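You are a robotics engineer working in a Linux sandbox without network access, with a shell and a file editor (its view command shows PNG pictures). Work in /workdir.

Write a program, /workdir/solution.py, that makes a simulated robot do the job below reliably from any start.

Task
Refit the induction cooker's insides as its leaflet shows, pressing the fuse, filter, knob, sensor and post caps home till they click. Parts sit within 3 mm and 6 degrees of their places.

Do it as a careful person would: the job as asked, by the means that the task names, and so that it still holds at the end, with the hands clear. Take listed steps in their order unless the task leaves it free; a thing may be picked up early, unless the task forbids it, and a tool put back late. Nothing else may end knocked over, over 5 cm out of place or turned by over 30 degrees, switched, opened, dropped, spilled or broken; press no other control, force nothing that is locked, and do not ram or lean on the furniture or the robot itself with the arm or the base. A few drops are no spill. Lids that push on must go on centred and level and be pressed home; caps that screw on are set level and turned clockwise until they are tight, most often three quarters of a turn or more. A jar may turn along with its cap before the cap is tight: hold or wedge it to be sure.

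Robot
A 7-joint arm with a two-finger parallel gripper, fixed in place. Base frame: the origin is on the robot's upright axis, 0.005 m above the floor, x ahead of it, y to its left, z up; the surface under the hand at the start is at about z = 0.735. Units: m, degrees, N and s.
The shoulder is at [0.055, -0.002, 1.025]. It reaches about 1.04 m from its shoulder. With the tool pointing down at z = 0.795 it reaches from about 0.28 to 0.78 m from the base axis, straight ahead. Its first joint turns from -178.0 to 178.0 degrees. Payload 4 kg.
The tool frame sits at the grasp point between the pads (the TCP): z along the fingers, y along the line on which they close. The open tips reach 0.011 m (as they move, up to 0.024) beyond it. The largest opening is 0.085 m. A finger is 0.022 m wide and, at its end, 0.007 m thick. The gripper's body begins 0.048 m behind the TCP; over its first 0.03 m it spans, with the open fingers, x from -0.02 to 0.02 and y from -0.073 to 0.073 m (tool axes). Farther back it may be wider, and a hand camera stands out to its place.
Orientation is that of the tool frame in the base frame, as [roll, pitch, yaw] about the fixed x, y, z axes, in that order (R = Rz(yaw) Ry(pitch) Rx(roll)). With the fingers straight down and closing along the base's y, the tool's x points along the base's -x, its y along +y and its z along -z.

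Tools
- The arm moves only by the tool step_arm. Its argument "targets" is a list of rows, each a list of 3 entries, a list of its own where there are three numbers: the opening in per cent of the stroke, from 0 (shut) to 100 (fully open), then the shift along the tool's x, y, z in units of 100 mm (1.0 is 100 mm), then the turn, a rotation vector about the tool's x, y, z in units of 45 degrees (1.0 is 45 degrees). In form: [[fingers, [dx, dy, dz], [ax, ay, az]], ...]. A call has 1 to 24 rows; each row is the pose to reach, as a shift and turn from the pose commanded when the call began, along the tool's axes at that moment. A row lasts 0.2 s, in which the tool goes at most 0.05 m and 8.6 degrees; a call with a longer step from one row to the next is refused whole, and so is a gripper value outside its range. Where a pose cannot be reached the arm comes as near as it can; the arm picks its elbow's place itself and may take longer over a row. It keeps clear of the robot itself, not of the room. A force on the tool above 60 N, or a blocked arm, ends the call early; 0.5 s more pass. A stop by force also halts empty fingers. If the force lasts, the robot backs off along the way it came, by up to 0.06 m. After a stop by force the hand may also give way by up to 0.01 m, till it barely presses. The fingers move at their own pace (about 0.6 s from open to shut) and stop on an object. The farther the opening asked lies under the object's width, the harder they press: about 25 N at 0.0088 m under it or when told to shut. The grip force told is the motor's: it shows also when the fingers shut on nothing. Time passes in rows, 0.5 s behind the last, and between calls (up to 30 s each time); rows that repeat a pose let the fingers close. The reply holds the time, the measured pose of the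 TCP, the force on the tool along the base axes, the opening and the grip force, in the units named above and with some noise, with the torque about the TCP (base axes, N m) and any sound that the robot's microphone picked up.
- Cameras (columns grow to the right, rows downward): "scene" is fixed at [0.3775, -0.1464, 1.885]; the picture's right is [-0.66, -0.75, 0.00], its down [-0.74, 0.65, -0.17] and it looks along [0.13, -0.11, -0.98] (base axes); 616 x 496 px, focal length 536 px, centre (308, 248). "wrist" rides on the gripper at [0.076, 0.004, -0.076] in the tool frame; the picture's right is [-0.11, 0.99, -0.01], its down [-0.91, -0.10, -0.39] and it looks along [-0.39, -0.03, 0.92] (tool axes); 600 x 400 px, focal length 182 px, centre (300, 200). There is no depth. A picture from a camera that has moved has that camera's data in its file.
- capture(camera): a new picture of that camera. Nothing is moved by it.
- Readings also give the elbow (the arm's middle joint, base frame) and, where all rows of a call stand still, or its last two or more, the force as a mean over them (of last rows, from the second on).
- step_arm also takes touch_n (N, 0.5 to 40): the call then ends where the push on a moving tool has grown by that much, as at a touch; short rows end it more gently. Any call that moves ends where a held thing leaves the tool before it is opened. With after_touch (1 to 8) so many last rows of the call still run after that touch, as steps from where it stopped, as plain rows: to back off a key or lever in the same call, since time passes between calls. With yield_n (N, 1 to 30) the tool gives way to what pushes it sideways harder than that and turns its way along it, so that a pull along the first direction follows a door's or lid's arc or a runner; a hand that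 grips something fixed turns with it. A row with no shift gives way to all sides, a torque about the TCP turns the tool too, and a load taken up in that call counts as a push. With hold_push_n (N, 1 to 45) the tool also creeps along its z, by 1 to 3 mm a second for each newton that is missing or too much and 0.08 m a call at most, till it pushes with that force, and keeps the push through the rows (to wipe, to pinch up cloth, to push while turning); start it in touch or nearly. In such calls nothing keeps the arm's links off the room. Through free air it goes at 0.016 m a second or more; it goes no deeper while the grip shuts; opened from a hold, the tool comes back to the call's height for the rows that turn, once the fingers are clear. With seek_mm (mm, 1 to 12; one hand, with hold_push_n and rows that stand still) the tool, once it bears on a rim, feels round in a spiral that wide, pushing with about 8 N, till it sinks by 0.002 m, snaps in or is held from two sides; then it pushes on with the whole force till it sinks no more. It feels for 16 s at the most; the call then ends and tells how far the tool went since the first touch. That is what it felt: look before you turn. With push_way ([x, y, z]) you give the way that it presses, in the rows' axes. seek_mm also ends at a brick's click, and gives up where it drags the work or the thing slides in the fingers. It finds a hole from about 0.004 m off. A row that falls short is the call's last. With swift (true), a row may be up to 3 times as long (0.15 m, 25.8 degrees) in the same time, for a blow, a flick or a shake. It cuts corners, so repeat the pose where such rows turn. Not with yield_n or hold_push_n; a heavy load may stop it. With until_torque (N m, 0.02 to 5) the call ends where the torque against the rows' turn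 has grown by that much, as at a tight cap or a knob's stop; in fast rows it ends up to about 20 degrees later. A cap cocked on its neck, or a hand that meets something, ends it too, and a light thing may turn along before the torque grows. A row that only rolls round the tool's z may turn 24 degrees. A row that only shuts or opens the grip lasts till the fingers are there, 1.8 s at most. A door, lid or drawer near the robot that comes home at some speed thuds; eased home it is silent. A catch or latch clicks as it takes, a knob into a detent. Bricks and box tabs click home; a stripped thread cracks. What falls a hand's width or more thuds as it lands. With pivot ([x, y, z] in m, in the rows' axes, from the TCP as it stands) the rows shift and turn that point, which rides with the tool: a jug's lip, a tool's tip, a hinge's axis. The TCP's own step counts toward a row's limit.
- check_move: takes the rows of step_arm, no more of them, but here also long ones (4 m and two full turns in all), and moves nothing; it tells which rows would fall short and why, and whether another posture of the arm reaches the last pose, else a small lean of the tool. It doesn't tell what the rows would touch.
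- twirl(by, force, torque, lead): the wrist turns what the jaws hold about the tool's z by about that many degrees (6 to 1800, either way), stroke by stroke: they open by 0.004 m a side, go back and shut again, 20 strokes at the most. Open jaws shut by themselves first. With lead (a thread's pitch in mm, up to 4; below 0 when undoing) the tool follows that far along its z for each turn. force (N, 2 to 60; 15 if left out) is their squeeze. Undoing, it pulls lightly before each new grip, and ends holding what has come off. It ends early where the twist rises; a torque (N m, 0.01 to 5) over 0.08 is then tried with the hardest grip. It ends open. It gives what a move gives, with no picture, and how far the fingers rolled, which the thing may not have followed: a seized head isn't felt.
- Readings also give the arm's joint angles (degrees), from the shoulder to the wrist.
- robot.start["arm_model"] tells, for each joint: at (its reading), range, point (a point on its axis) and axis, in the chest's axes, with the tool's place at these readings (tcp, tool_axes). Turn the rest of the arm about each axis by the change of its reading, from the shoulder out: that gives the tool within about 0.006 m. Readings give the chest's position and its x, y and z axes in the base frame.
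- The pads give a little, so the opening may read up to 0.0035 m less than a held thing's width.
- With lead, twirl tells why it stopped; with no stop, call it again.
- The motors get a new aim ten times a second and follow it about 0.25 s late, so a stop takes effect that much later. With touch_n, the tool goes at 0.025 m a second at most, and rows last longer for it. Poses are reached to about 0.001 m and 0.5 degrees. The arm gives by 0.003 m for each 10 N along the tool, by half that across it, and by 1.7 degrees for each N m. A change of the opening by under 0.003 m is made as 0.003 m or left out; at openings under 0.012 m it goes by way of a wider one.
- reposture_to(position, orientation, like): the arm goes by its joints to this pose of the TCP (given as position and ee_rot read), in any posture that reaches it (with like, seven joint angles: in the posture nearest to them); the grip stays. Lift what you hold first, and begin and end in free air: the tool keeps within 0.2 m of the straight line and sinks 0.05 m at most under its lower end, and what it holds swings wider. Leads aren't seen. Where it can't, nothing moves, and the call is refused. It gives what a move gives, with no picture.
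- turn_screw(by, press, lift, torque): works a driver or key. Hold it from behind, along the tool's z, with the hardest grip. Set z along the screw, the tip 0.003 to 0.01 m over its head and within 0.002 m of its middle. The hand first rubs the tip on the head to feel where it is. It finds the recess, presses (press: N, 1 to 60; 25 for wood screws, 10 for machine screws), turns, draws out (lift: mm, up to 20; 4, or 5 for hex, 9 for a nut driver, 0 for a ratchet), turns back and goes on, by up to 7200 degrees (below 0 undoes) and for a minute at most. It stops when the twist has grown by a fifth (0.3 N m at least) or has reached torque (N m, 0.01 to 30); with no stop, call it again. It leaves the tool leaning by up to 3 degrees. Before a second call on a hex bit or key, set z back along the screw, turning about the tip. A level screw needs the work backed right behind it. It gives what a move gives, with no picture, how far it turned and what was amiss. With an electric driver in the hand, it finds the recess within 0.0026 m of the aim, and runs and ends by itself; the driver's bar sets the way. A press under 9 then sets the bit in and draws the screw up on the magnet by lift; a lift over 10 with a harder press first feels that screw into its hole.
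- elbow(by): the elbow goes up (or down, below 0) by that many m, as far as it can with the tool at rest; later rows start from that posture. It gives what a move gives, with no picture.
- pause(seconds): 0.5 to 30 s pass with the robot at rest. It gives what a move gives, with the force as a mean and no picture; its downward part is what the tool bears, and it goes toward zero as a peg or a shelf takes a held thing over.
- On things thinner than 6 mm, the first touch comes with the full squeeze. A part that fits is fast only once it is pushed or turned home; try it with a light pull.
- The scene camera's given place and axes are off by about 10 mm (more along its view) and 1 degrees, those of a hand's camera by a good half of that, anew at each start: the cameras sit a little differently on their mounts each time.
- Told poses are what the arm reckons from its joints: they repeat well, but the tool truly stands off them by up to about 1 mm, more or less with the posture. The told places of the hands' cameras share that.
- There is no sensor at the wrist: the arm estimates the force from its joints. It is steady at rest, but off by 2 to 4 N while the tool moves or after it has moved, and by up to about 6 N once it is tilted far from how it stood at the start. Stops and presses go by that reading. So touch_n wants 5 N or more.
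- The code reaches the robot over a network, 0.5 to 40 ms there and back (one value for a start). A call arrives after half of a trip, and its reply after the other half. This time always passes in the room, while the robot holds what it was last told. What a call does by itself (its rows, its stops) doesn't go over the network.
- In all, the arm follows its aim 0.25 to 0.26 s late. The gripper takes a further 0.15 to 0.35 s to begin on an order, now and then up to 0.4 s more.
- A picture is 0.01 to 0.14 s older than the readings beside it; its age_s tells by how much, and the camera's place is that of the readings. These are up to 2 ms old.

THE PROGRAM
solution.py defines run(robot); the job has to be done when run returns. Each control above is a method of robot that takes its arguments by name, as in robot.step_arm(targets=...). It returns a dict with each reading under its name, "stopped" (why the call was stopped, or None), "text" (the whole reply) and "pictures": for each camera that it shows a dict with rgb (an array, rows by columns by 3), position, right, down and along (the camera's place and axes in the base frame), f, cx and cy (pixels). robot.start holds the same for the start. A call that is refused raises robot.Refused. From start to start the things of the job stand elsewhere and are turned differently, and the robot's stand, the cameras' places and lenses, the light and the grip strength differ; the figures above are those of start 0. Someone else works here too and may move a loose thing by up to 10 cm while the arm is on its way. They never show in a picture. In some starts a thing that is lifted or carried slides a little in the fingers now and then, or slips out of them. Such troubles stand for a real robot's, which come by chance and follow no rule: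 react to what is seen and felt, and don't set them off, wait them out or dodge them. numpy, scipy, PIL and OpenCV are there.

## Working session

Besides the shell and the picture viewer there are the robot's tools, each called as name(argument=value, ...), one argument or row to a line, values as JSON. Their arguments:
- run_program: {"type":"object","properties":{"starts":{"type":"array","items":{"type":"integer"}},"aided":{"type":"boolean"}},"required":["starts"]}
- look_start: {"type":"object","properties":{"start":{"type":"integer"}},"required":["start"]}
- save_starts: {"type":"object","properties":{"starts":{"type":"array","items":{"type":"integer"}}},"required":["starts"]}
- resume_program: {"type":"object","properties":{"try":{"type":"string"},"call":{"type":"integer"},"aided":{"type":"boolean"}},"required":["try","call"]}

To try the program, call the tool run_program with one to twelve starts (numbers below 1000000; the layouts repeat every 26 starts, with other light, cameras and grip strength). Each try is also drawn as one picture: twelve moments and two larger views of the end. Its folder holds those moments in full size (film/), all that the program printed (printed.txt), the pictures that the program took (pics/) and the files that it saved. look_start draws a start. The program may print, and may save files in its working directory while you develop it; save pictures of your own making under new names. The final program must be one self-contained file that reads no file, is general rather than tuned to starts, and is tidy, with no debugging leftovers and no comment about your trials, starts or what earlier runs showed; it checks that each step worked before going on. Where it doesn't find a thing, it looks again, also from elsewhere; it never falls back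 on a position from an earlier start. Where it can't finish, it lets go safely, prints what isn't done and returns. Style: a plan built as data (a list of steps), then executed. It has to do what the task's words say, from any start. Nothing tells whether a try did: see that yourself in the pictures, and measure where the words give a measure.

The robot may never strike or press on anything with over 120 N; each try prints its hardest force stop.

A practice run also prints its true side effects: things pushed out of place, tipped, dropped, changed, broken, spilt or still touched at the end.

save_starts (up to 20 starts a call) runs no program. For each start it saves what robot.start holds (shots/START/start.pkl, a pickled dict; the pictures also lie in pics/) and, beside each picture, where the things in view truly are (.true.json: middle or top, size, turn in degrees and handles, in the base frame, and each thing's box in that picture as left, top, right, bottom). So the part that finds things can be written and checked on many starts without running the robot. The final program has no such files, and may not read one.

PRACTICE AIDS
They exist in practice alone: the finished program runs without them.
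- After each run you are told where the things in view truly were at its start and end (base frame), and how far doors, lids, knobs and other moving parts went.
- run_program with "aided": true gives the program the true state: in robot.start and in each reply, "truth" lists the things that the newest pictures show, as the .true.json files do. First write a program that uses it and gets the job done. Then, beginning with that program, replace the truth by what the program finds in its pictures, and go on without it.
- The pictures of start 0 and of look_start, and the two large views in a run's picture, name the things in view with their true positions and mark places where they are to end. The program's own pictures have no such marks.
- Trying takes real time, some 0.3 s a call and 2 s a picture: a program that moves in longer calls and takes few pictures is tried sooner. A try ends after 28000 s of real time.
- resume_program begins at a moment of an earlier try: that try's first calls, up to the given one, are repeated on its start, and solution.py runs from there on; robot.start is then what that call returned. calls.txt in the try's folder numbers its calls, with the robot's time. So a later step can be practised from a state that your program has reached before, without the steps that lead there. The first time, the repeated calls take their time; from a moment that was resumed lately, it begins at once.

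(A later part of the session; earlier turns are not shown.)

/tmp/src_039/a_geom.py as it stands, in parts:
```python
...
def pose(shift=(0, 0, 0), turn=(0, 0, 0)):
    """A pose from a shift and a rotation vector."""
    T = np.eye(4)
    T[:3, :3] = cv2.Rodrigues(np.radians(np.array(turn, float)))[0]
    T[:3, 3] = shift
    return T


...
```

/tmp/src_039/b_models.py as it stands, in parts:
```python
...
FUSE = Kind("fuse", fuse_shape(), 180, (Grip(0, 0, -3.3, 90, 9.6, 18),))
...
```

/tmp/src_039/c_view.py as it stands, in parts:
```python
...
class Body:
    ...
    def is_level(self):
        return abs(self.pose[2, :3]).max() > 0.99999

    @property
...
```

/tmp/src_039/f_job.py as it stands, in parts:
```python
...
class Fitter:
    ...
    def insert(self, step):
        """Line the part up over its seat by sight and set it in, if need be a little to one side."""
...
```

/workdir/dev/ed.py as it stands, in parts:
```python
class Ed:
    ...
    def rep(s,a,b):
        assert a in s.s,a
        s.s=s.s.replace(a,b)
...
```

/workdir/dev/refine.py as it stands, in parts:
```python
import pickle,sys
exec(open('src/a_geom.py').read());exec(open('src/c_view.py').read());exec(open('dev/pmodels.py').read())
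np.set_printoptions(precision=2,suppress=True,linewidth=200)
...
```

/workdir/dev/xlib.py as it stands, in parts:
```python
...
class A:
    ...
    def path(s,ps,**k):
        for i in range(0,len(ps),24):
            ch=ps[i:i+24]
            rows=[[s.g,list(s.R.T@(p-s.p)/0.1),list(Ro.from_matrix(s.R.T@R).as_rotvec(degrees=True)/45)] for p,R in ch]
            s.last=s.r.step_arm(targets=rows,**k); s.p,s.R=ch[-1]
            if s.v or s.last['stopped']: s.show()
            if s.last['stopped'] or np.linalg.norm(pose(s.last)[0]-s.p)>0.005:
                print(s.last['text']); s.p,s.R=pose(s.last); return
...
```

```bash
cd /workdir && export OMP_NUM_THREADS=1 && python3 - <<'E'
import sys; sys.path.insert(0,'dev')
from ed import Ed
with Ed('src/c_view.py') as e:
    e.rep("        return abs(self.pose[2, :3]).max() > 0.99999\n",
          "        return abs(self.pose[2, 0]) < 0.004 if self.kind is FUSE else abs(self.pose[2, :3]).max() > 0.99999\n")
E
sh dev/build.sh; ls dev; cat dev/build.sh; cat dev/hooks.py 2>/dev/null | head -80; cat dev/endcheck.py; cat src/e_arm.py
```

```text
unused ['NAMES']
no such attr set() unused attr {'__getattr__'}
aided.py
ba.py
bd.sh
build.sh
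cal1.py
cal2.py
clips.py
common.py
crop.py
drop.py
dropped.py
ed.py
endcheck.py
f_job_old.txt
final.sh
fl.sh
fu.py
fu2.py
hand1.py
hand2.py
hooks.py
hs.py
jt.py
lay.py
leaf.py
leaf2.py
leaf3.py
lint.py
mk.py
mont.py
ortho.py
ov.py
ovf.py
pmodels.py
pr.py
pr2.py
refine.py
res.py
sheet.py
show.py
sl.py
st.py
sum.py
t0.py
t1.py
t10.py
t11.py
t12.py
t13.py
t14.py
t2.py
t3.py
t3s.py
t4.py
t5.py
t6.py
t7.py
t8.py
t9.py
tab.py
tones.py
x1.py
xlib.py
cd /workdir; cat src/*.py dev/hooks.py > solution.py; python3 dev/lint.py solution.py


# ---- development hooks
import pickle, time, traceback
np.set_printoptions(precision=2, suppress=True, linewidth=200)
LOG = open('log.txt', 'w'); JOINTS = open('joints.txt', 'w'); SHOTS = []; CALLS = [0]
KINDS = {k.name: k for k in list(globals().values()) if isinstance(k, Kind)}
NAMES = {id(k.shape): k.name for k in KINDS.values()}
def note(*a):
    print('[%d %.0f]' % (CALLS[0], time.process_time()), *[('%.3f' % x if isinstance(x, float) else x) for x in a], file=LOG, flush=True)
class Spy:
    def __init__(s, r): s.r = r; s.start = r.start; s.Refused = r.Refused; s.bench = None
    def __getattr__(s, n):
        f = getattr(s.r, n)
        def g(**k):
            CALLS[0] += 1
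            r = f(**k)
            if n == 'capture':
                F = FIT[0]; b = F.bench; cam = getattr(F, k['camera']); dump = lambda l: [(x.kind.name, x.pose.copy(), x.scale) for x in l]
                p = dict(r['pictures'][k['camera']]); del p['rgb']
                SHOTS.append(dict(call=CALLS[0], camera=k['camera'], picture=p, truth=r.get('truth'), lens=cam.lens.copy(), tones=cam.tones.copy(), tool=F.arm.pose.copy(), opening=F.arm.opening,
                                  cooker=dump(b.cooker), loose=dump(b.loose), fixtures=dump(b.fixtures), held=dump([F.held] if F.held else []), table=b.table))
            else:
                extra = {x: r[x] for x in r if x not in s.start and x not in ('text', 'stopped', 'pictures', 'truth', 'mean force', 'stops so far') and 'stopped in' not in x and 'joints allow' not in x}
                print(CALLS[0], n, r['joint angles'], r['position'], file=JOINTS, flush=True)
                if extra or r.get('stopped'): note('   >>', n, {x: k[x] for x in k if x not in ('targets', 'push_way')}, str(r.get('stopped')).split('the force on the tool changed')[0][:200], extra)
            return r
        return g

TRUE = {'cooker chassis': CHASSIS, 'power board': POWER_BOARD, 'heat sink': HEAT_SINK, 'cooling fan': FAN, 'display board': DISPLAY, 'induction coil': COIL, 'blue sleeve': SLEEVE, 'ceramic fuse': FUSE, 'mains filter': FILTER, 'red dial knob': KNOB, 'heat sensor': SENSOR, 'green post cap': CAP}
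def true_offset(part, R):
    c = [o for o in SHOTS[-1]['truth'] or [] if TRUE.get(o['name']) is part.kind]
    o = min(c, key=lambda o: norm(np.array(o['centre']) * 1000 - part.middle), default=None)
    return o and ((np.array(o['centre']) * 1000 - part.middle) @ R, o.get('tilt')) or ''
FIT = []
_init, _run = Fitter.__init__, run
def _new(self, robot): FIT.append(self); _init(self, robot)
Fitter.__init__ = _new
def run(robot):
    try: _run(Spy(robot))
    except Exception:
        note(traceback.format_exc()); print(traceback.format_exc()[-300:])
    pickle.dump(SHOTS, open('shots.pkl', 'wb'))
exec(open('/workdir/dev/common.py').read())
K=dict(P=POWER_BOARD,H=HEAT_SINK,F=FAN,D=DISPLAY,I=COIL,S=SLEEVE,U=FUSE,M=FILTER,K=KNOB,N=SENSOR,G=CAP)
def seat(s): return s.seat if s.host is CHASSIS else seat(next(t for t in PLAN if t.kind is s.host))@s.seat
for l in open('/tmp/end.txt'):
    n,r=l.split(':');R=[x.split() for x in r.split(';')];C=at(*map(float,R[0][1:]));out=[]
    for sc in np.arange(.9,1.1,.002):
        e=[min(norm(apply(inv(C),[*map(float,x[1:4])])-sc*(apply(seat(s),s.kind.shape.middle)-CHASSIS.shape.middle)) for s in PLAN if s.kind is K[x[0]]) for x in R[1:]]
        out.append((np.sum(np.square(e)),sc,max(e),K[R[1+np.argmax(e)][0]].name))
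    a=max(abs(wrap(float(x[4])-float(R[0][4]),K[x[0]].period)) for x in R[1:] if len(x)>4)
    print(n,'scale %.3f  worst %.1f mm (%s)'%min(out)[1:],' worst turn',a,' parts listed',len(R)-1)


# ---------------------------------------------------------------- the arm

SHOULDER = np.array([60, 0, 1025])
WRIST = (0, 0, -309.5)
UPPER_ARM, FOREARM = 420.8, 314.3
REACH = 716
STRENGTH = 33
STROKE = 85


def polar(T):
    """A tool pose about the first joint: azimuth, radius, height, roll, and its lean sideways and inward."""
    azimuth = heading(T[:3, 3] - SHOULDER)
    local = at(yaw=-azimuth) @ T
    lean = unit(np.cross(-UP, local[:3, 2])) * angle(-UP, local[:3, 2])
    roll = heading((turned(*-lean) @ local)[:, 0])
    return np.array([azimuth, norm((T[:3, 3] - SHOULDER)[:2]), T[2, 3], roll, *lean[:2]])


def from_polar(azimuth, radius, height, roll=0, sideways=0, inward=0):
    place = at(*SHOULDER[:2], 0, azimuth) @ at(radius, 0, height)
    return place @ turned(sideways, inward) @ at(yaw=roll) @ turned(x=180)


def stretch(T):
    return norm(apply(T, WRIST) - SHOULDER)


def strain(T, weight):
    """The torque (N m) that the shoulder needs to hold the arm and a load at this tool pose."""
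    wrist, distance = apply(T, WRIST) - SHOULDER, stretch(T)
    bend = np.arccos(min(1, (UPPER_ARM ** 2 + distance ** 2 - FOREARM ** 2) / (2 * UPPER_ARM * distance)))
    elbow = UPPER_ARM * np.sin(np.arccos(wrist[2] / distance) - bend)
    return (19.4 * (elbow + norm(wrist[:2])) + (10 + weight) * (T[:3, 3] - SHOULDER)[:2] @ unit(wrist[:2])) / 1000


def give(T):
    """How the tool yields to each newton from below: upward, and outward as the arm swings about the shoulder."""
    outward = (T[:3, 3] - SHOULDER) * (1, 1, 0)
    return (0.15 + (norm(outward) / 760) ** 2) * (UP + unit(outward) / 3)


def raised(T, by):
    return shifted(T, by * UP)


def sweep(first, last, pace):
    """Poses from one polar pose to another, easing in and out, each within a row of the one before."""
    count = 2
    while True:
        poses = [from_polar(*(first + (last - first) * (1 - np.cos(t)) / 2)) for t in np.linspace(0, np.pi, count + 1)]
        steps = [inv(a) @ b for a, b in zip(poses, poses[1:])]
        excess = max(max(norm(s[:3, 3]) / pace, norm(turn_of(s)) / 7.8) for s in steps)
        if excess <= 1:
            return poses[1:]
        count = max(count + 1, int(count * excess))


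class Arm:
    """The robot's controls, in terms of tool poses in the base frame."""

    def __init__(self, robot):
        self.robot = robot
        self.clicked = False
        self.read(robot.start)
        self.asked, self.unloaded = self.opening, self.force

    def read(self, reply):
        self.pose = pose(np.array(reply["position"]) * 1000)
        self.pose[:3, :3] = Rotation.from_euler("xyz", reply["ee_rot"], degrees=True).as_matrix()
        self.opening = float(np.clip(reply["gripper_width"] * 1000, 0, STROKE))
        self.force, self.joints = np.array(reply["wrist_force"]), reply["joint angles"]
        self.stopped = reply.get("stopped")
        heard = str(reply.get("heard"))
        self.clicked = self.clicked + heard.count("snap") + heard.count("click") > heard.count("pop")

    @property
    def polar(self):
        here = polar(self.pose)
        here[3] = self.joints[6] + wrap(here[3] - self.joints[6])
        return here

    @property
    def is_twisted(self):
        return self.joints[5] < 0 or abs(self.joints[4]) > 90 or abs(self.joints[2]) > 70

    def follow(self, poses, **options):
        """Go through the poses, a row each; False if something stopped the arm."""
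        for first in range(0, len(poses), 24):
            steps = [inv(self.pose) @ T for T in poses[first:first + 24]]
            rows = [[100 * self.asked / STROKE, (s[:3, 3] / 100).tolist(), (turn_of(s) / 45).tolist()] for s in steps]
            self.read(self.robot.step_arm(targets=rows, **options))
            if self.stopped or norm((self.pose - poses[first:first + 24][-1])[:3, 3]) > 15:
                return False
        return True

    def line(self, goal, pace, rest=0, **options):
        """Go straight to the goal at so many mm a row, then rest for some rows."""
        step = inv(self.pose) @ goal
        count = int(max(norm(step[:3, 3]) / pace, norm(turn_of(step)) / 6)) + 1
        poses = [self.pose @ pose(step[:3, 3] * t, turn_of(step) * t) for t in np.arange(1, count + 1) / count]
        return self.follow(poses + [goal] * rest, **options)

    def lower(self, goal):
        """Go down past a pose till the hand or its load touches; gives the height left over that pose."""
        self.pause()
        self.unloaded = self.force
        self.line(raised(goal, -6.5), 1.2, touch_n=8)
        self.pause()
        height = self.pose[2, 3] - goal[2, 3]
        note('lowered', (self.pose - goal)[:3, 3], self.force[2] - self.unloaded[2])
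        self.ease()
        return height

    def ease(self):
        """Take most of the push off what the hand bears on."""
        load = self.force[2] - self.unloaded[2]
        if load > 4:
            self.line(shifted(self.pose, (load - 3) * give(self.pose)), 4)

    def push(self, force, rub=0):
        """Push straight down, straining to and fro along the pads by so much."""
        along, way = at(yaw=heading(self.pose[:, 0]))[:3, 0], -unit(give(self.pose))
        swings = np.r_[np.zeros(7), np.sin(np.linspace(0, 2 * np.pi, 16 if rub else 0))]
        self.follow([shifted(self.pose, rub * swing * along) for swing in swings],
                    hold_push_n=force, push_way=(way @ self.pose[:3, :3]).tolist())

    def press(self, forces, rub=0):
        """Push with one force after another till something clicks."""
        for force in forces:
            if not self.clicked:
                self.push(force, rub)
                note('pressed', force, self.pose[:3, 3], self.force)
        self.ease()

    def set_opening(self, opening):
        self.asked = float(np.clip(opening, 0, STROKE))
        self.follow([self.pose] * 2)

    def pause(self):
        self.read(self.robot.pause(seconds=0.5))

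    def reposture(self, goal):
        """Go to a pose in free air with the elbow up."""
        angles = Rotation.from_matrix(goal[:3, :3]).as_euler("xyz", degrees=True)
        self.read(self.robot.reposture_to(position=(goal[:3, 3] / 1000).tolist(), orientation=angles.tolist(),
                                          like=[polar(goal)[0], 18, 0, 88, 0, 74, 0]))
```

run_program(
  starts=[2602,52,54,104],
  aided=true,
)

```text
start 2602: the program ran to its end; ended at 938 s after 654 calls; force stops 0; side effects: none; picture: runs/041_start2602/film.png
truly, at the start (base frame, m): cooker chassis middle [0.409, -0.522, 0.779], turned -149.0 degrees; power board middle [0.681, -0.389, 0.763], turned -146.0 degrees; heat sink middle [0.541, -0.353, 0.762], turned -136.0 degrees; cooling fan middle [0.661, -0.154, 0.759], turned 110.0 degrees; display board middle [0.547, -0.211, 0.759], turned -153.0 degrees; induction coil middle [0.284, -0.743, 0.759], turned 127.0 degrees; blue sleeve middle [0.097, -0.59, 0.763], turned -160.0 degrees; blue sleeve middle [0.618, -0.302, 0.763], turned 84.0 degrees; blue sleeve middle [0.118, -0.643, 0.763], turned 155.0 degrees; ceramic fuse middle [0.772, -0.458, 0.762], turned -102.0 degrees; mains filter middle [0.177, -0.5, 0.761], turned -76.0 degrees; red dial knob middle [0.189, -0.622, 0.757], turned 174.0 degrees; heat sensor middle [0.368, -0.318, 0.759], turned 7.0 degrees; green post cap middle [0.207, -0.564, 0.757], turned -4.0 degrees; green post cap middle [0.02, -0.637, 0.757], turned 137.0 degrees; green post cap middle [0.678, -0.249, 0.757], turned -94.0 degrees
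truly, at the end (base frame, m): cooker chassis middle [0.409, -0.522, 0.779], turned -149.0 degrees; power board middle [0.452, -0.594, 0.777], turned -149.0 degrees; heat sink middle [0.502, -0.582, 0.778], turned -149.0 degrees; cooling fan middle [0.437, -0.466, 0.766], turned 31.0 degrees; display board middle [0.351, -0.425, 0.773], turned -149.0 degrees; induction coil middle [0.407, -0.519, 0.803], turned -149.0 degrees; blue sleeve middle [0.352, -0.592, 0.781], turned -128.0 degrees; blue sleeve middle [0.369, -0.454, 0.781], turned 173.0 degrees; ceramic fuse middle [0.397, -0.61, 0.775], turned -149.0 degrees; mains filter middle [0.346, -0.52, 0.769], turned -149.0 degrees; red dial knob middle [0.314, -0.447, 0.78], turned 97.0 degrees; heat sensor middle [0.413, -0.53, 0.813], turned -4.0 degrees; green post cap middle [0.352, -0.592, 0.807], turned -65.0 degrees; green post cap middle [0.369, -0.455, 0.807], turned 177.0 degrees; green post cap middle [0.498, -0.506, 0.807], turned -55.0 degrees
Mishap: the hand cannot get at the fuse.
Mishap: the hand cannot get at the fuse.
Mishap: the hand cannot get at the fuse.
All parts are fitted.

start 52: the program ran to its end; ended at 865 s after 627 calls; force stops 0; side effects: none; picture: runs/041_start52/film.png
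truly, at the start (base frame, m): cooker chassis middle [0.476, -0.34, 0.768], turned -131.0 degrees; power board middle [0.776, -0.272, 0.75], turned -131.0 degrees; heat sink middle [0.624, -0.158, 0.749], turned 41.0 degrees; cooling fan middle [0.71, -0.165, 0.745], turned 71.0 degrees; display board middle [0.559, -0.072, 0.746], turned -129.0 degrees; induction coil middle [0.387, -0.653, 0.745], turned 39.0 degrees; blue sleeve middle [0.304, -0.433, 0.75], turned 13.0 degrees; blue sleeve middle [0.264, -0.387, 0.75], turned -106.0 degrees; blue sleeve middle [0.251, -0.553, 0.75], turned 167.0 degrees; ceramic fuse middle [0.786, -0.06, 0.749], turned -100.0 degrees; mains filter middle [0.682, -0.093, 0.748], turned 33.0 degrees; red dial knob middle [0.191, -0.557, 0.743], turned -71.0 degrees; heat sensor middle [0.729, 0.078, 0.745], turned 133.0 degrees; green post cap middle [0.314, -0.793, 0.743], turned -67.0 degrees; green post cap middle [0.242, -0.612, 0.743], turned 168.0 degrees; green post cap middle [0.273, -0.511, 0.743], turned 155.0 degrees
truly, at the end (base frame, m): cooker chassis middle [0.476, -0.34, 0.768], turned -131.0 degrees; power board middle [0.548, -0.401, 0.765], turned -131.0 degrees; heat sink middle [0.596, -0.371, 0.767], turned 49.0 degrees; cooling fan middle [0.486, -0.271, 0.754], turned 49.0 degrees; display board middle [0.381, -0.258, 0.761], turned -131.0 degrees; induction coil middle [0.474, -0.337, 0.794], turned -131.0 degrees; blue sleeve middle [0.442, -0.435, 0.77], turned -97.0 degrees; blue sleeve middle [0.411, -0.283, 0.77], turned -168.0 degrees; ceramic fuse middle [0.494, -0.437, 0.763], turned 49.0 degrees; mains filter middle [0.409, -0.36, 0.757], turned -131.0 degrees; red dial knob middle [0.35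, -0.294, 0.768], turned -126.0 degrees; heat sensor middle [0.485, -0.346, 0.805], turned 92.0 degrees; green post cap middle [0.442, -0.435, 0.799], turned -48.0 degrees; green post cap middle [0.41, -0.283, 0.799], turned -157.0 degrees; green post cap middle [0.565, -0.291, 0.799], turned -125.0 degrees
All parts are fitted.

start 54: the program ran to its end; ended at 786 s after 593 calls; force stops 0; side effects: none; picture: runs/041_start54/film.png
truly, at the start (base frame, m): cooker chassis middle [0.409, -0.522, 0.779], turned -149.0 degrees; power board middle [0.681, -0.389, 0.763], turned -146.0 degrees; heat sink middle [0.542, -0.353, 0.762], turned -136.0 degrees; cooling fan middle [0.661, -0.154, 0.759], turned 110.0 degrees; display board middle [0.547, -0.211, 0.759], turned -153.0 degrees; induction coil middle [0.285, -0.743, 0.759], turned 127.0 degrees; blue sleeve middle [0.097, -0.59, 0.763], turned -160.0 degrees; blue sleeve middle [0.619, -0.302, 0.763], turned 84.0 degrees; blue sleeve middle [0.118, -0.643, 0.763], turned 155.0 degrees; ceramic fuse middle [0.772, -0.458, 0.762], turned -102.0 degrees; mains filter middle [0.177, -0.5, 0.761], turned -76.0 degrees; red dial knob middle [0.189, -0.622, 0.757], turned 174.0 degrees; heat sensor middle [0.368, -0.318, 0.759], turned 8.0 degrees; green post cap middle [0.207, -0.564, 0.757], turned -4.0 degrees; green post cap middle [0.02, -0.637, 0.757], turned 137.0 degrees; green post cap middle [0.678, -0.249, 0.757], turned -94.0 degrees
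truly, at the end (base frame, m): cooker chassis middle [0.409, -0.522, 0.779], turned -149.0 degrees; power board middle [0.452, -0.595, 0.777], turned -149.0 degrees; heat sink middle [0.501, -0.584, 0.778], turned -149.0 degrees; cooling fan middle [0.437, -0.465, 0.766], turned 31.0 degrees; display board middle [0.351, -0.424, 0.773], turned -149.0 degrees; induction coil middle [0.407, -0.519, 0.803], turned -149.0 degrees; blue sleeve middle [0.352, -0.592, 0.781], turned 54.0 degrees; blue sleeve middle [0.368, -0.455, 0.781], turned -174.0 degrees; ceramic fuse middle [0.396, -0.61, 0.775], turned -149.0 degrees; mains filter middle [0.346, -0.52, 0.769], turned -149.0 degrees; red dial knob middle [0.314, -0.447, 0.78], turned 108.0 degrees; heat sensor middle [0.413, -0.53, 0.813], turned -1.0 degrees; green post cap middle [0.498, -0.506, 0.807], turned 89.0 degrees; green post cap middle [0.369, -0.455, 0.807], turned -168.0 degrees; green post cap middle [0.352, -0.593, 0.807], turned 152.0 degrees
All parts are fitted.

start 104: the program ran to its end; ended at 809 s after 591 calls; force stops 0; side effects: none; picture: runs/041_start104/film.png
truly, at the start (base frame, m): cooker chassis middle [0.476, -0.34, 0.768], turned -131.0 degrees; power board middle [0.776, -0.272, 0.75], turned -131.0 degrees; heat sink middle [0.624, -0.158, 0.749], turned 41.0 degrees; cooling fan middle [0.71, -0.165, 0.745], turned 71.0 degrees; display board middle [0.559, -0.072, 0.746], turned -129.0 degrees; induction coil middle [0.387, -0.653, 0.745], turned 39.0 degrees; blue sleeve middle [0.304, -0.433, 0.75], turned 13.0 degrees; blue sleeve middle [0.264, -0.387, 0.75], turned -106.0 degrees; blue sleeve middle [0.251, -0.553, 0.75], turned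 167.0 degrees; ceramic fuse middle [0.786, -0.06, 0.749], turned -100.0 degrees; mains filter middle [0.682, -0.093, 0.748], turned 33.0 degrees; red dial knob middle [0.191, -0.557, 0.743], turned -71.0 degrees; heat sensor middle [0.729, 0.078, 0.745], turned 133.0 degrees; green post cap middle [0.314, -0.793, 0.743], turned -67.0 degrees; green post cap middle [0.242, -0.612, 0.743], turned 168.0 degrees; green post cap middle [0.273, -0.511, 0.743], turned 155.0 degrees
truly, at the end (base frame, m): cooker chassis middle [0.476, -0.34, 0.768], turned -131.0 degrees; power board middle [0.547, -0.402, 0.765], turned -131.0 degrees; heat sink middle [0.596, -0.373, 0.767], turned 49.0 degrees; cooling fan middle [0.486, -0.27, 0.754], turned 49.0 degrees; display board middle [0.381, -0.257, 0.761], turned -131.0 degrees; induction coil middle [0.474, -0.337, 0.794], turned -131.0 degrees; blue sleeve middle [0.441, -0.435, 0.77], turned -101.0 degrees; blue sleeve middle [0.41, -0.283, 0.77], turned -159.0 degrees; ceramic fuse middle [0.493, -0.437, 0.763], turned 49.0 degrees; mains filter middle [0.409, -0.36, 0.757], turned -131.0 degrees; red dial knob middle [0.349, -0.294, 0.768], turned -118.0 degrees; heat sensor middle [0.484, -0.346, 0.805], turned 92.0 degrees; green post cap middle [0.441, -0.435, 0.799], turned -77.0 degrees; green post cap middle [0.41, -0.283, 0.799], turned -164.0 degrees; green post cap middle [0.565, -0.292, 0.799], turned -126.0 degrees
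All parts are fitted.
```

```bash
cd /workdir && for r in 041_start2602 041_start52 041_start54 041_start104; do echo == $r; awk '/===== fuse/{p=1} /===== filter/{p=0} p' runs/$r/log.txt | cut -c1-190 | grep -v "cooker" | head -70; done
```

```text
== 041_start2602
[91 28] ===== fuse
[96 28] inspect [1.54 0.85 0.69] [ 4.54  0.31 -4.04] [0. 0. 1.] 
[96 28] hold inf 14 False
[99 30] hold inf 24 False
[99 30] hold inf 24 False
[99 30] hold inf 24 False
[99 32] hold inf 24 False
[99 32] hold inf 24 False
[99 32] hold inf 24 False
[99 32] hold inf 24 False
[99 32] hold inf 24 False
[99 32] hold inf 24 False
[99 32] hold inf 24 False
[99 34] TROUBLE the hand cannot get at the fuse
[102 35] survey fuse [0.77 0.69] [ 767.79 -458.67  758.54] [-0.  0.  1.]
[113 36] inspect [1.57 0.84 0.73] [ 4.65  0.31 -4.29] [-0.  0.  1.] 
[113 36] hold inf 14 False
[116 38] hold inf 24 False
[116 38] hold inf 24 False
[116 38] hold inf 24 False
[116 40] hold inf 24 False
[116 40] hold inf 24 False
[116 40] hold inf 24 False
[116 40] hold inf 24 False
[116 40] hold inf 24 False
[116 40] hold inf 24 False
[116 40] hold inf 24 False
[116 42] TROUBLE the hand cannot get at the fuse
[119 43] survey fuse [0.77 0.69] [ 767.81 -458.62  758.54] [-0.  0.  1.]
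[130 44] inspect [1.55 0.84 0.72] [ 4.66  0.3  -4.06] [0. 0. 1.] 
[130 44] hold inf 14 False
[133 46] hold inf 24 False
[133 46] hold inf 24 False
[133 46] hold inf 24 False
[133 49] hold inf 24 False
[133 49] hold inf 24 False
[133 49] hold inf 24 False
[133 49] hold inf 24 False
[133 49] hold inf 24 False
[133 49] hold inf 24 False
[133 49] hold inf 24 False
[133 50] TROUBLE the hand cannot get at the fuse
[136 52] survey fuse [0.77 0.69] [ 767.84 -458.67  758.54] [-0.  0.  1.]
[147 53] inspect [1.58 0.84 0.73] [ 4.64  0.34 -4.29] [-0.  0.  1.] 
[147 53] hold 162.550 14 ((np.float64(9.26585253242955), np.float64(19.265852532429548), 30), array([-32.54, 838.33, 784.47, -73.92, -22.74, -26.03]))
[152 53] track [ 772.14 -458.64  762.33] 0.807
[155 53] track [ 772.01 -458.47  762.33] 0.709
[158 53] track [ 772.02 -458.42  762.33] 0.808
[159 53] width 9.200 9.266
[167 53] held 0.124 1.549 0.631 0.616 9.200 (array([ 0.22,  0.23, -0.36]), 7)
[170 54] held -0.636 0.949 0.608 0.616 9.200 (array([ 0.07,  0.55, -0.26]), 8)
[173 54]    >> step_arm {'touch_n': 8} stopped in row 12:  {}
[174 54] lowered [-0.16 -0.15  2.86] -1.000
[175 54]    >> step_arm {'hold_push_n': 16} None {'heard': 'snap'}
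[175 54] pressed 16 [ 399.5 -602.8  796.8] [-0.6 -0.9 15.8]
[180 54] seated [ 0.33 -0.07 -0.05] 1.724 0.839 0.863 0.831
== 041_start52
[92 29] ===== fuse
[97 29] inspect [1.34 0.75 0.59] [ 3.16  2.25 -4.5 ] [ 0. -0.  1.] 
[97 31] hold 119.282 14 ((np.float64(10.333557142235566), np.float64(20.333557142235566), 24), array([ -4.97, 724.01, 771.42,  87.38,  23.25, -11.37]))
[100 31] track [785.8  -59.35 748.74] 0.717
[103 31] track [785.82 -59.31 748.74] 0.737
[106 31] track [785.75 -59.46 748.74] 0.649
[107 31] width 10.400 10.334
[115 31] held -0.789 0.140 0.475 0.543 10.400 (array([-0.72, -0.04,  1.06]), 11)
[118 31] held -0.168 0.258 0.492 0.543 10.400 (array([-0.35, -0.51,  1.11]), 11)
[121 31]    >> step_arm {'touch_n': 8} stopped in row 11:  {}
[122 31] lowered [-0.24 -0.85  4.29] -0.800
[123 31] pressed 16 [ 497.5 -434.5  788.5] [-0.5 -1.1 16. ]
[124 31]    >> step_arm {'hold_push_n': 26} None {'heard': 'snap'}
[124 31] pressed 26 [ 497.2 -434.1  784.3] [ 0.  -2.4 26.7]
[129 31] seated [-0.9   0.47 -0.03] 3.359 0.821 0.714 0.704
== 041_start54
[91 28] ===== fuse
[96 28] inspect [1.32 0.76 0.56] [ 0.84  2.44 -4.04] [ 0. -0.  1.] 
[96 29] hold 162.580 14 ((np.float64(9.25402067339296), np.float64(19.254020673392958), 30), array([-32.59, 837.79, 785.18, -73.99, -22.65, -26.09]))
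[99 29] track [ 772.15 -458.53  763.05] 0.766
[102 29] track [ 772.05 -458.53  763.05] 0.703
[105 29] track [ 771.64 -458.39  763.05] 0.678
[106 29] width 9.200 9.254
[114 29] held 1.372 1.579 0.436 0.437 9.200 (array([ 0.89, -0.4 , -1.23]), 9)
[117 29] held -1.664 0.685 0.498 0.437 9.200 (array([ 0.37,  0.1 , -0.51]), 9)
[120 30]    >> step_arm {'touch_n': 8} stopped in row 11:  {}
[121 30] lowered [ 0.22 -0.37  3.42] -0.600
[122 30]    >> step_arm {'hold_push_n': 16} None {'heard': 'snap'}
[122 30] pressed 16 [ 398.3 -603.7  797.9] [ 2.4 -1.3 15.9]
[127 30] seated [-0.45  0.49 -0.03] 3.460 0.831 0.819 0.818
== 041_start104
[92 28] ===== fuse
[97 28] inspect [1.48 0.85 0.63] [-0.02 -0.36 -4.5 ] [0. 0. 1.] 
[97 30] hold 119.533 14 ((np.float64(10.317916299519334), np.float64(20.317916299519332), 24), array([ -5.01, 724.13, 772.33,  87.05,  23.19, -11.5 ]))
[100 30] track [786.28 -59.77 749.64] 0.737
[103 30] track [786.2  -59.8  749.64] 0.799
[106 30] track [786.14 -59.78 749.64] 0.709
[107 30] width 10.400 10.318
[115 30] held -1.039 0.900 0.537 0.529 10.400 (array([-0.21, -0.42, -0.92]), 11)
[118 31] held 0.303 1.098 0.566 0.529 10.400 (array([ 0.53,  0.03, -0.31]), 11)
[121 31]    >> step_arm {'touch_n': 8} stopped in row 12:  {}
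[122 31] lowered [0.43 0.01 3.77] -0.200
[123 31]    >> step_arm {'hold_push_n': 16} None {'heard': 'snap'}
[123 31] pressed 16 [ 495.7 -434.2  786.6] [-0.4 -1.3 16.2]
[128 31] seated [ 0.11  0.4  -0.06] 4.380 0.829 0.735 0.681
```

```bash
cd /workdir && cat dev/common.py; cat dev/fu2.py | head -50
```

```text
import pickle,sys,os,glob,json,time
for f in sorted(glob.glob('/workdir/src/*.py')): exec(compile(open(f).read(),f,'exec'))
np.set_printoptions(precision=2,suppress=True,linewidth=200)
def draw(view,body,outl,N=450,half=None,c=None,sup=None,gamma=.7):
    P=view.camera();c=body.middle if c is None else c;half=half or norm(body.shape.high-body.shape.low)*.56+6
    z=c-view.eye;D=norm(z);z/=D;x=unit(np.cross(z,view.told[:3,1]));y=np.cross(z,x);f=N/2*D/half
    H=P[:,:3]@np.array([x,y,z]).T@inv(np.array([[f,0,N/2],[0,f,N/2],[0,0,1]]))
    im=cv2.warpPerspective((255*(view.rgb[:,:,::-1]/255)**gamma).astype(np.uint8),H,(N,N),flags=cv2.INTER_CUBIC|cv2.WARP_INVERSE_MAP)
    for k,u in enumerate(project(inv(H)@P@body.frame,outl.points)):
        if 0<=u.min() and u.max()<N-1: im[int(u[1]+.5),int(u[0]+.5)]=(0,255,255) if sup is None or sup[k]>.4 else (255,0,255)
    return im
def sheet(ims,c,out='/workdir/v/a.png'):
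    ims=list(ims)
    while len(ims)%c: ims.append(ims[0]*0)
    cv2.imwrite(out,np.vstack([np.hstack(ims[i:i+c]) for i in range(0,len(ims),c)]))
def tool_of(r):
    T=pose(np.array(r['position'])*1000);T[:3,:3]=Rotation.from_euler('xyz',r['ee_rot'],degrees=True).as_matrix();return T
KINDS={k.name:k for k in list(globals().values()) if isinstance(k,Kind)}
def load_shots(d):
    S=pickle.load(open(d+'/shots.pkl','rb'));F=sorted(glob.glob(d+'/pics/*.png'),key=lambda f:int(os.path.basename(f).split('_')[0]))[2:]
    for s,f in zip(S,F): s['file']=f
    return S
def shot_view(s):
    p=dict(s['picture'],rgb=cv2.imread(s['file'])[:,:,::-1]);v=View(p,cam(s['lens'],s.get('tones')))
    if s['camera']=='wrist': v.hand=hand(s['tool'],s['opening'])
    return v
def shot_bodies(s,*keys): return [Body(KINDS[n],(s['tool'] if k=='held' else np.eye(4))@T,sc) for k in keys for n,T,sc in s[k]]
TRUE = {'cooker chassis': CHASSIS, 'power board': POWER_BOARD, 'heat sink': HEAT_SINK, 'cooling fan': FAN, 'display board': DISPLAY, 'induction coil': COIL, 'blue sleeve': SLEEVE, 'ceramic fuse': FUSE, 'mains filter': FILTER, 'red dial knob': KNOB, 'heat sensor': SENSOR, 'green post cap': CAP}
NAMES={id(k.shape):k.name for k in KINDS.values()}
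def true_bodies(T):
    c=[o for o in T if 'chassis' in o['name']][0];S=(c['size'][0]+c['size'][1])/.52;Z=c['foot_top_z'][0]*1000
    B=[Body(TRUE[o['name']],at(o['centre'][0]*1000,o['centre'][1]*1000,Z+13.2*S*('fuse' in o['name']),o['yaw'])@at(y=12*S*('coil' in o['name'])),S) for o in T if o['name'] in TRUE]
    return B+[Body(CRADLE,x.pose@at(z=-13.2*S),S) for x in B if x.shape is FUSE.shape],S,Z
def start_shot(k):
    from scipy.optimize import least_squares
    st=pickle.load(open(f'/workdir/shots/{k}/start.pkl','rb'));T=json.load(open(f'/workdir/shots/{k}/pics/000_scene.true.json'))['things']
    v=View(st['pictures']['scene'],Camera());t=[o for o in T if max(o['size'])<.1 and 'box' in o]
    lens=least_squares(lambda x:np.r_[(project(v.camera(x),np.array([o['centre'] for o in t])*1000)-[(np.add(o['box'][:2],o['box'][2:])-1)/2 for o in t]).ravel(),x/[10,10,15,1,1,1]*.5],np.zeros(6),loss='soft_l1').x
    return st,T,lens
def cam(lens,tones=None):
    c=Camera();c.lens[:]=lens
    if tones is not None: c.tones[:]=tones
    return c
def note(*a): pass
def parked(k):
    d=sorted(glob.glob(f'/workdir/runs/01[0-3]_start{k}'))[-1];S=load_shots(d);s=S[0]
    return dict(s['picture'],rgb=cv2.imread(s['file'])[:,:,::-1]),s['truth']
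def bench_at(d,call):
    S=load_shots(d); s=[x for x in S if x['call']<=call][-1]; b=Bench(); first=next(x for x in S if x['loose'])
    b.cooker,b.loose,b.fixtures=(shot_bodies(s,k) for k in ('cooker','loose','fixtures')); b.table,b.scale=s['table'],b.cooker[0].scale
    for x in shot_bodies(first,'loose','cooker','fixtures'): b.mark_ground(x)
    return b,shot_view(s)
exec(open('/workdir/dev/common.py').read())
import re
for d in sys.argv[1:]:
    t=open(d+'/log.txt').read(); a=int(re.search(r'\[(\d+) \d+\] ===== fuse',t)[1]); z=int(re.search(r'\[(\d+) \d+\] ===== filter',t)[1])
    print(d)
    for s in load_shots(d):
        if a<s['call']<=z and s['truth']:
            T={o['name']:o for o in s['truth']}
            if 'ceramic fuse' not in T or len(s['cooker'])<2: continue
            n,P,k=s['cooker'][1]; seat=P@at(58*k,-16*k,11.2*k); f=np.array(T['ceramic fuse']['centre'])*1000
            off=apply(inv(seat),f)
            if norm(off)<20: print('  ',s['call'],off.round(1),T['ceramic fuse'].get('tilt'), apply(inv(seat)@s['tool']@s['held'][0][1],np.zeros(3)).round(1) if s['held'] else '', 'radial', (unit((f-SHOULDER)*(1,1,0))@seat[:3,:3]).round(1) if s['held'] else '')
```

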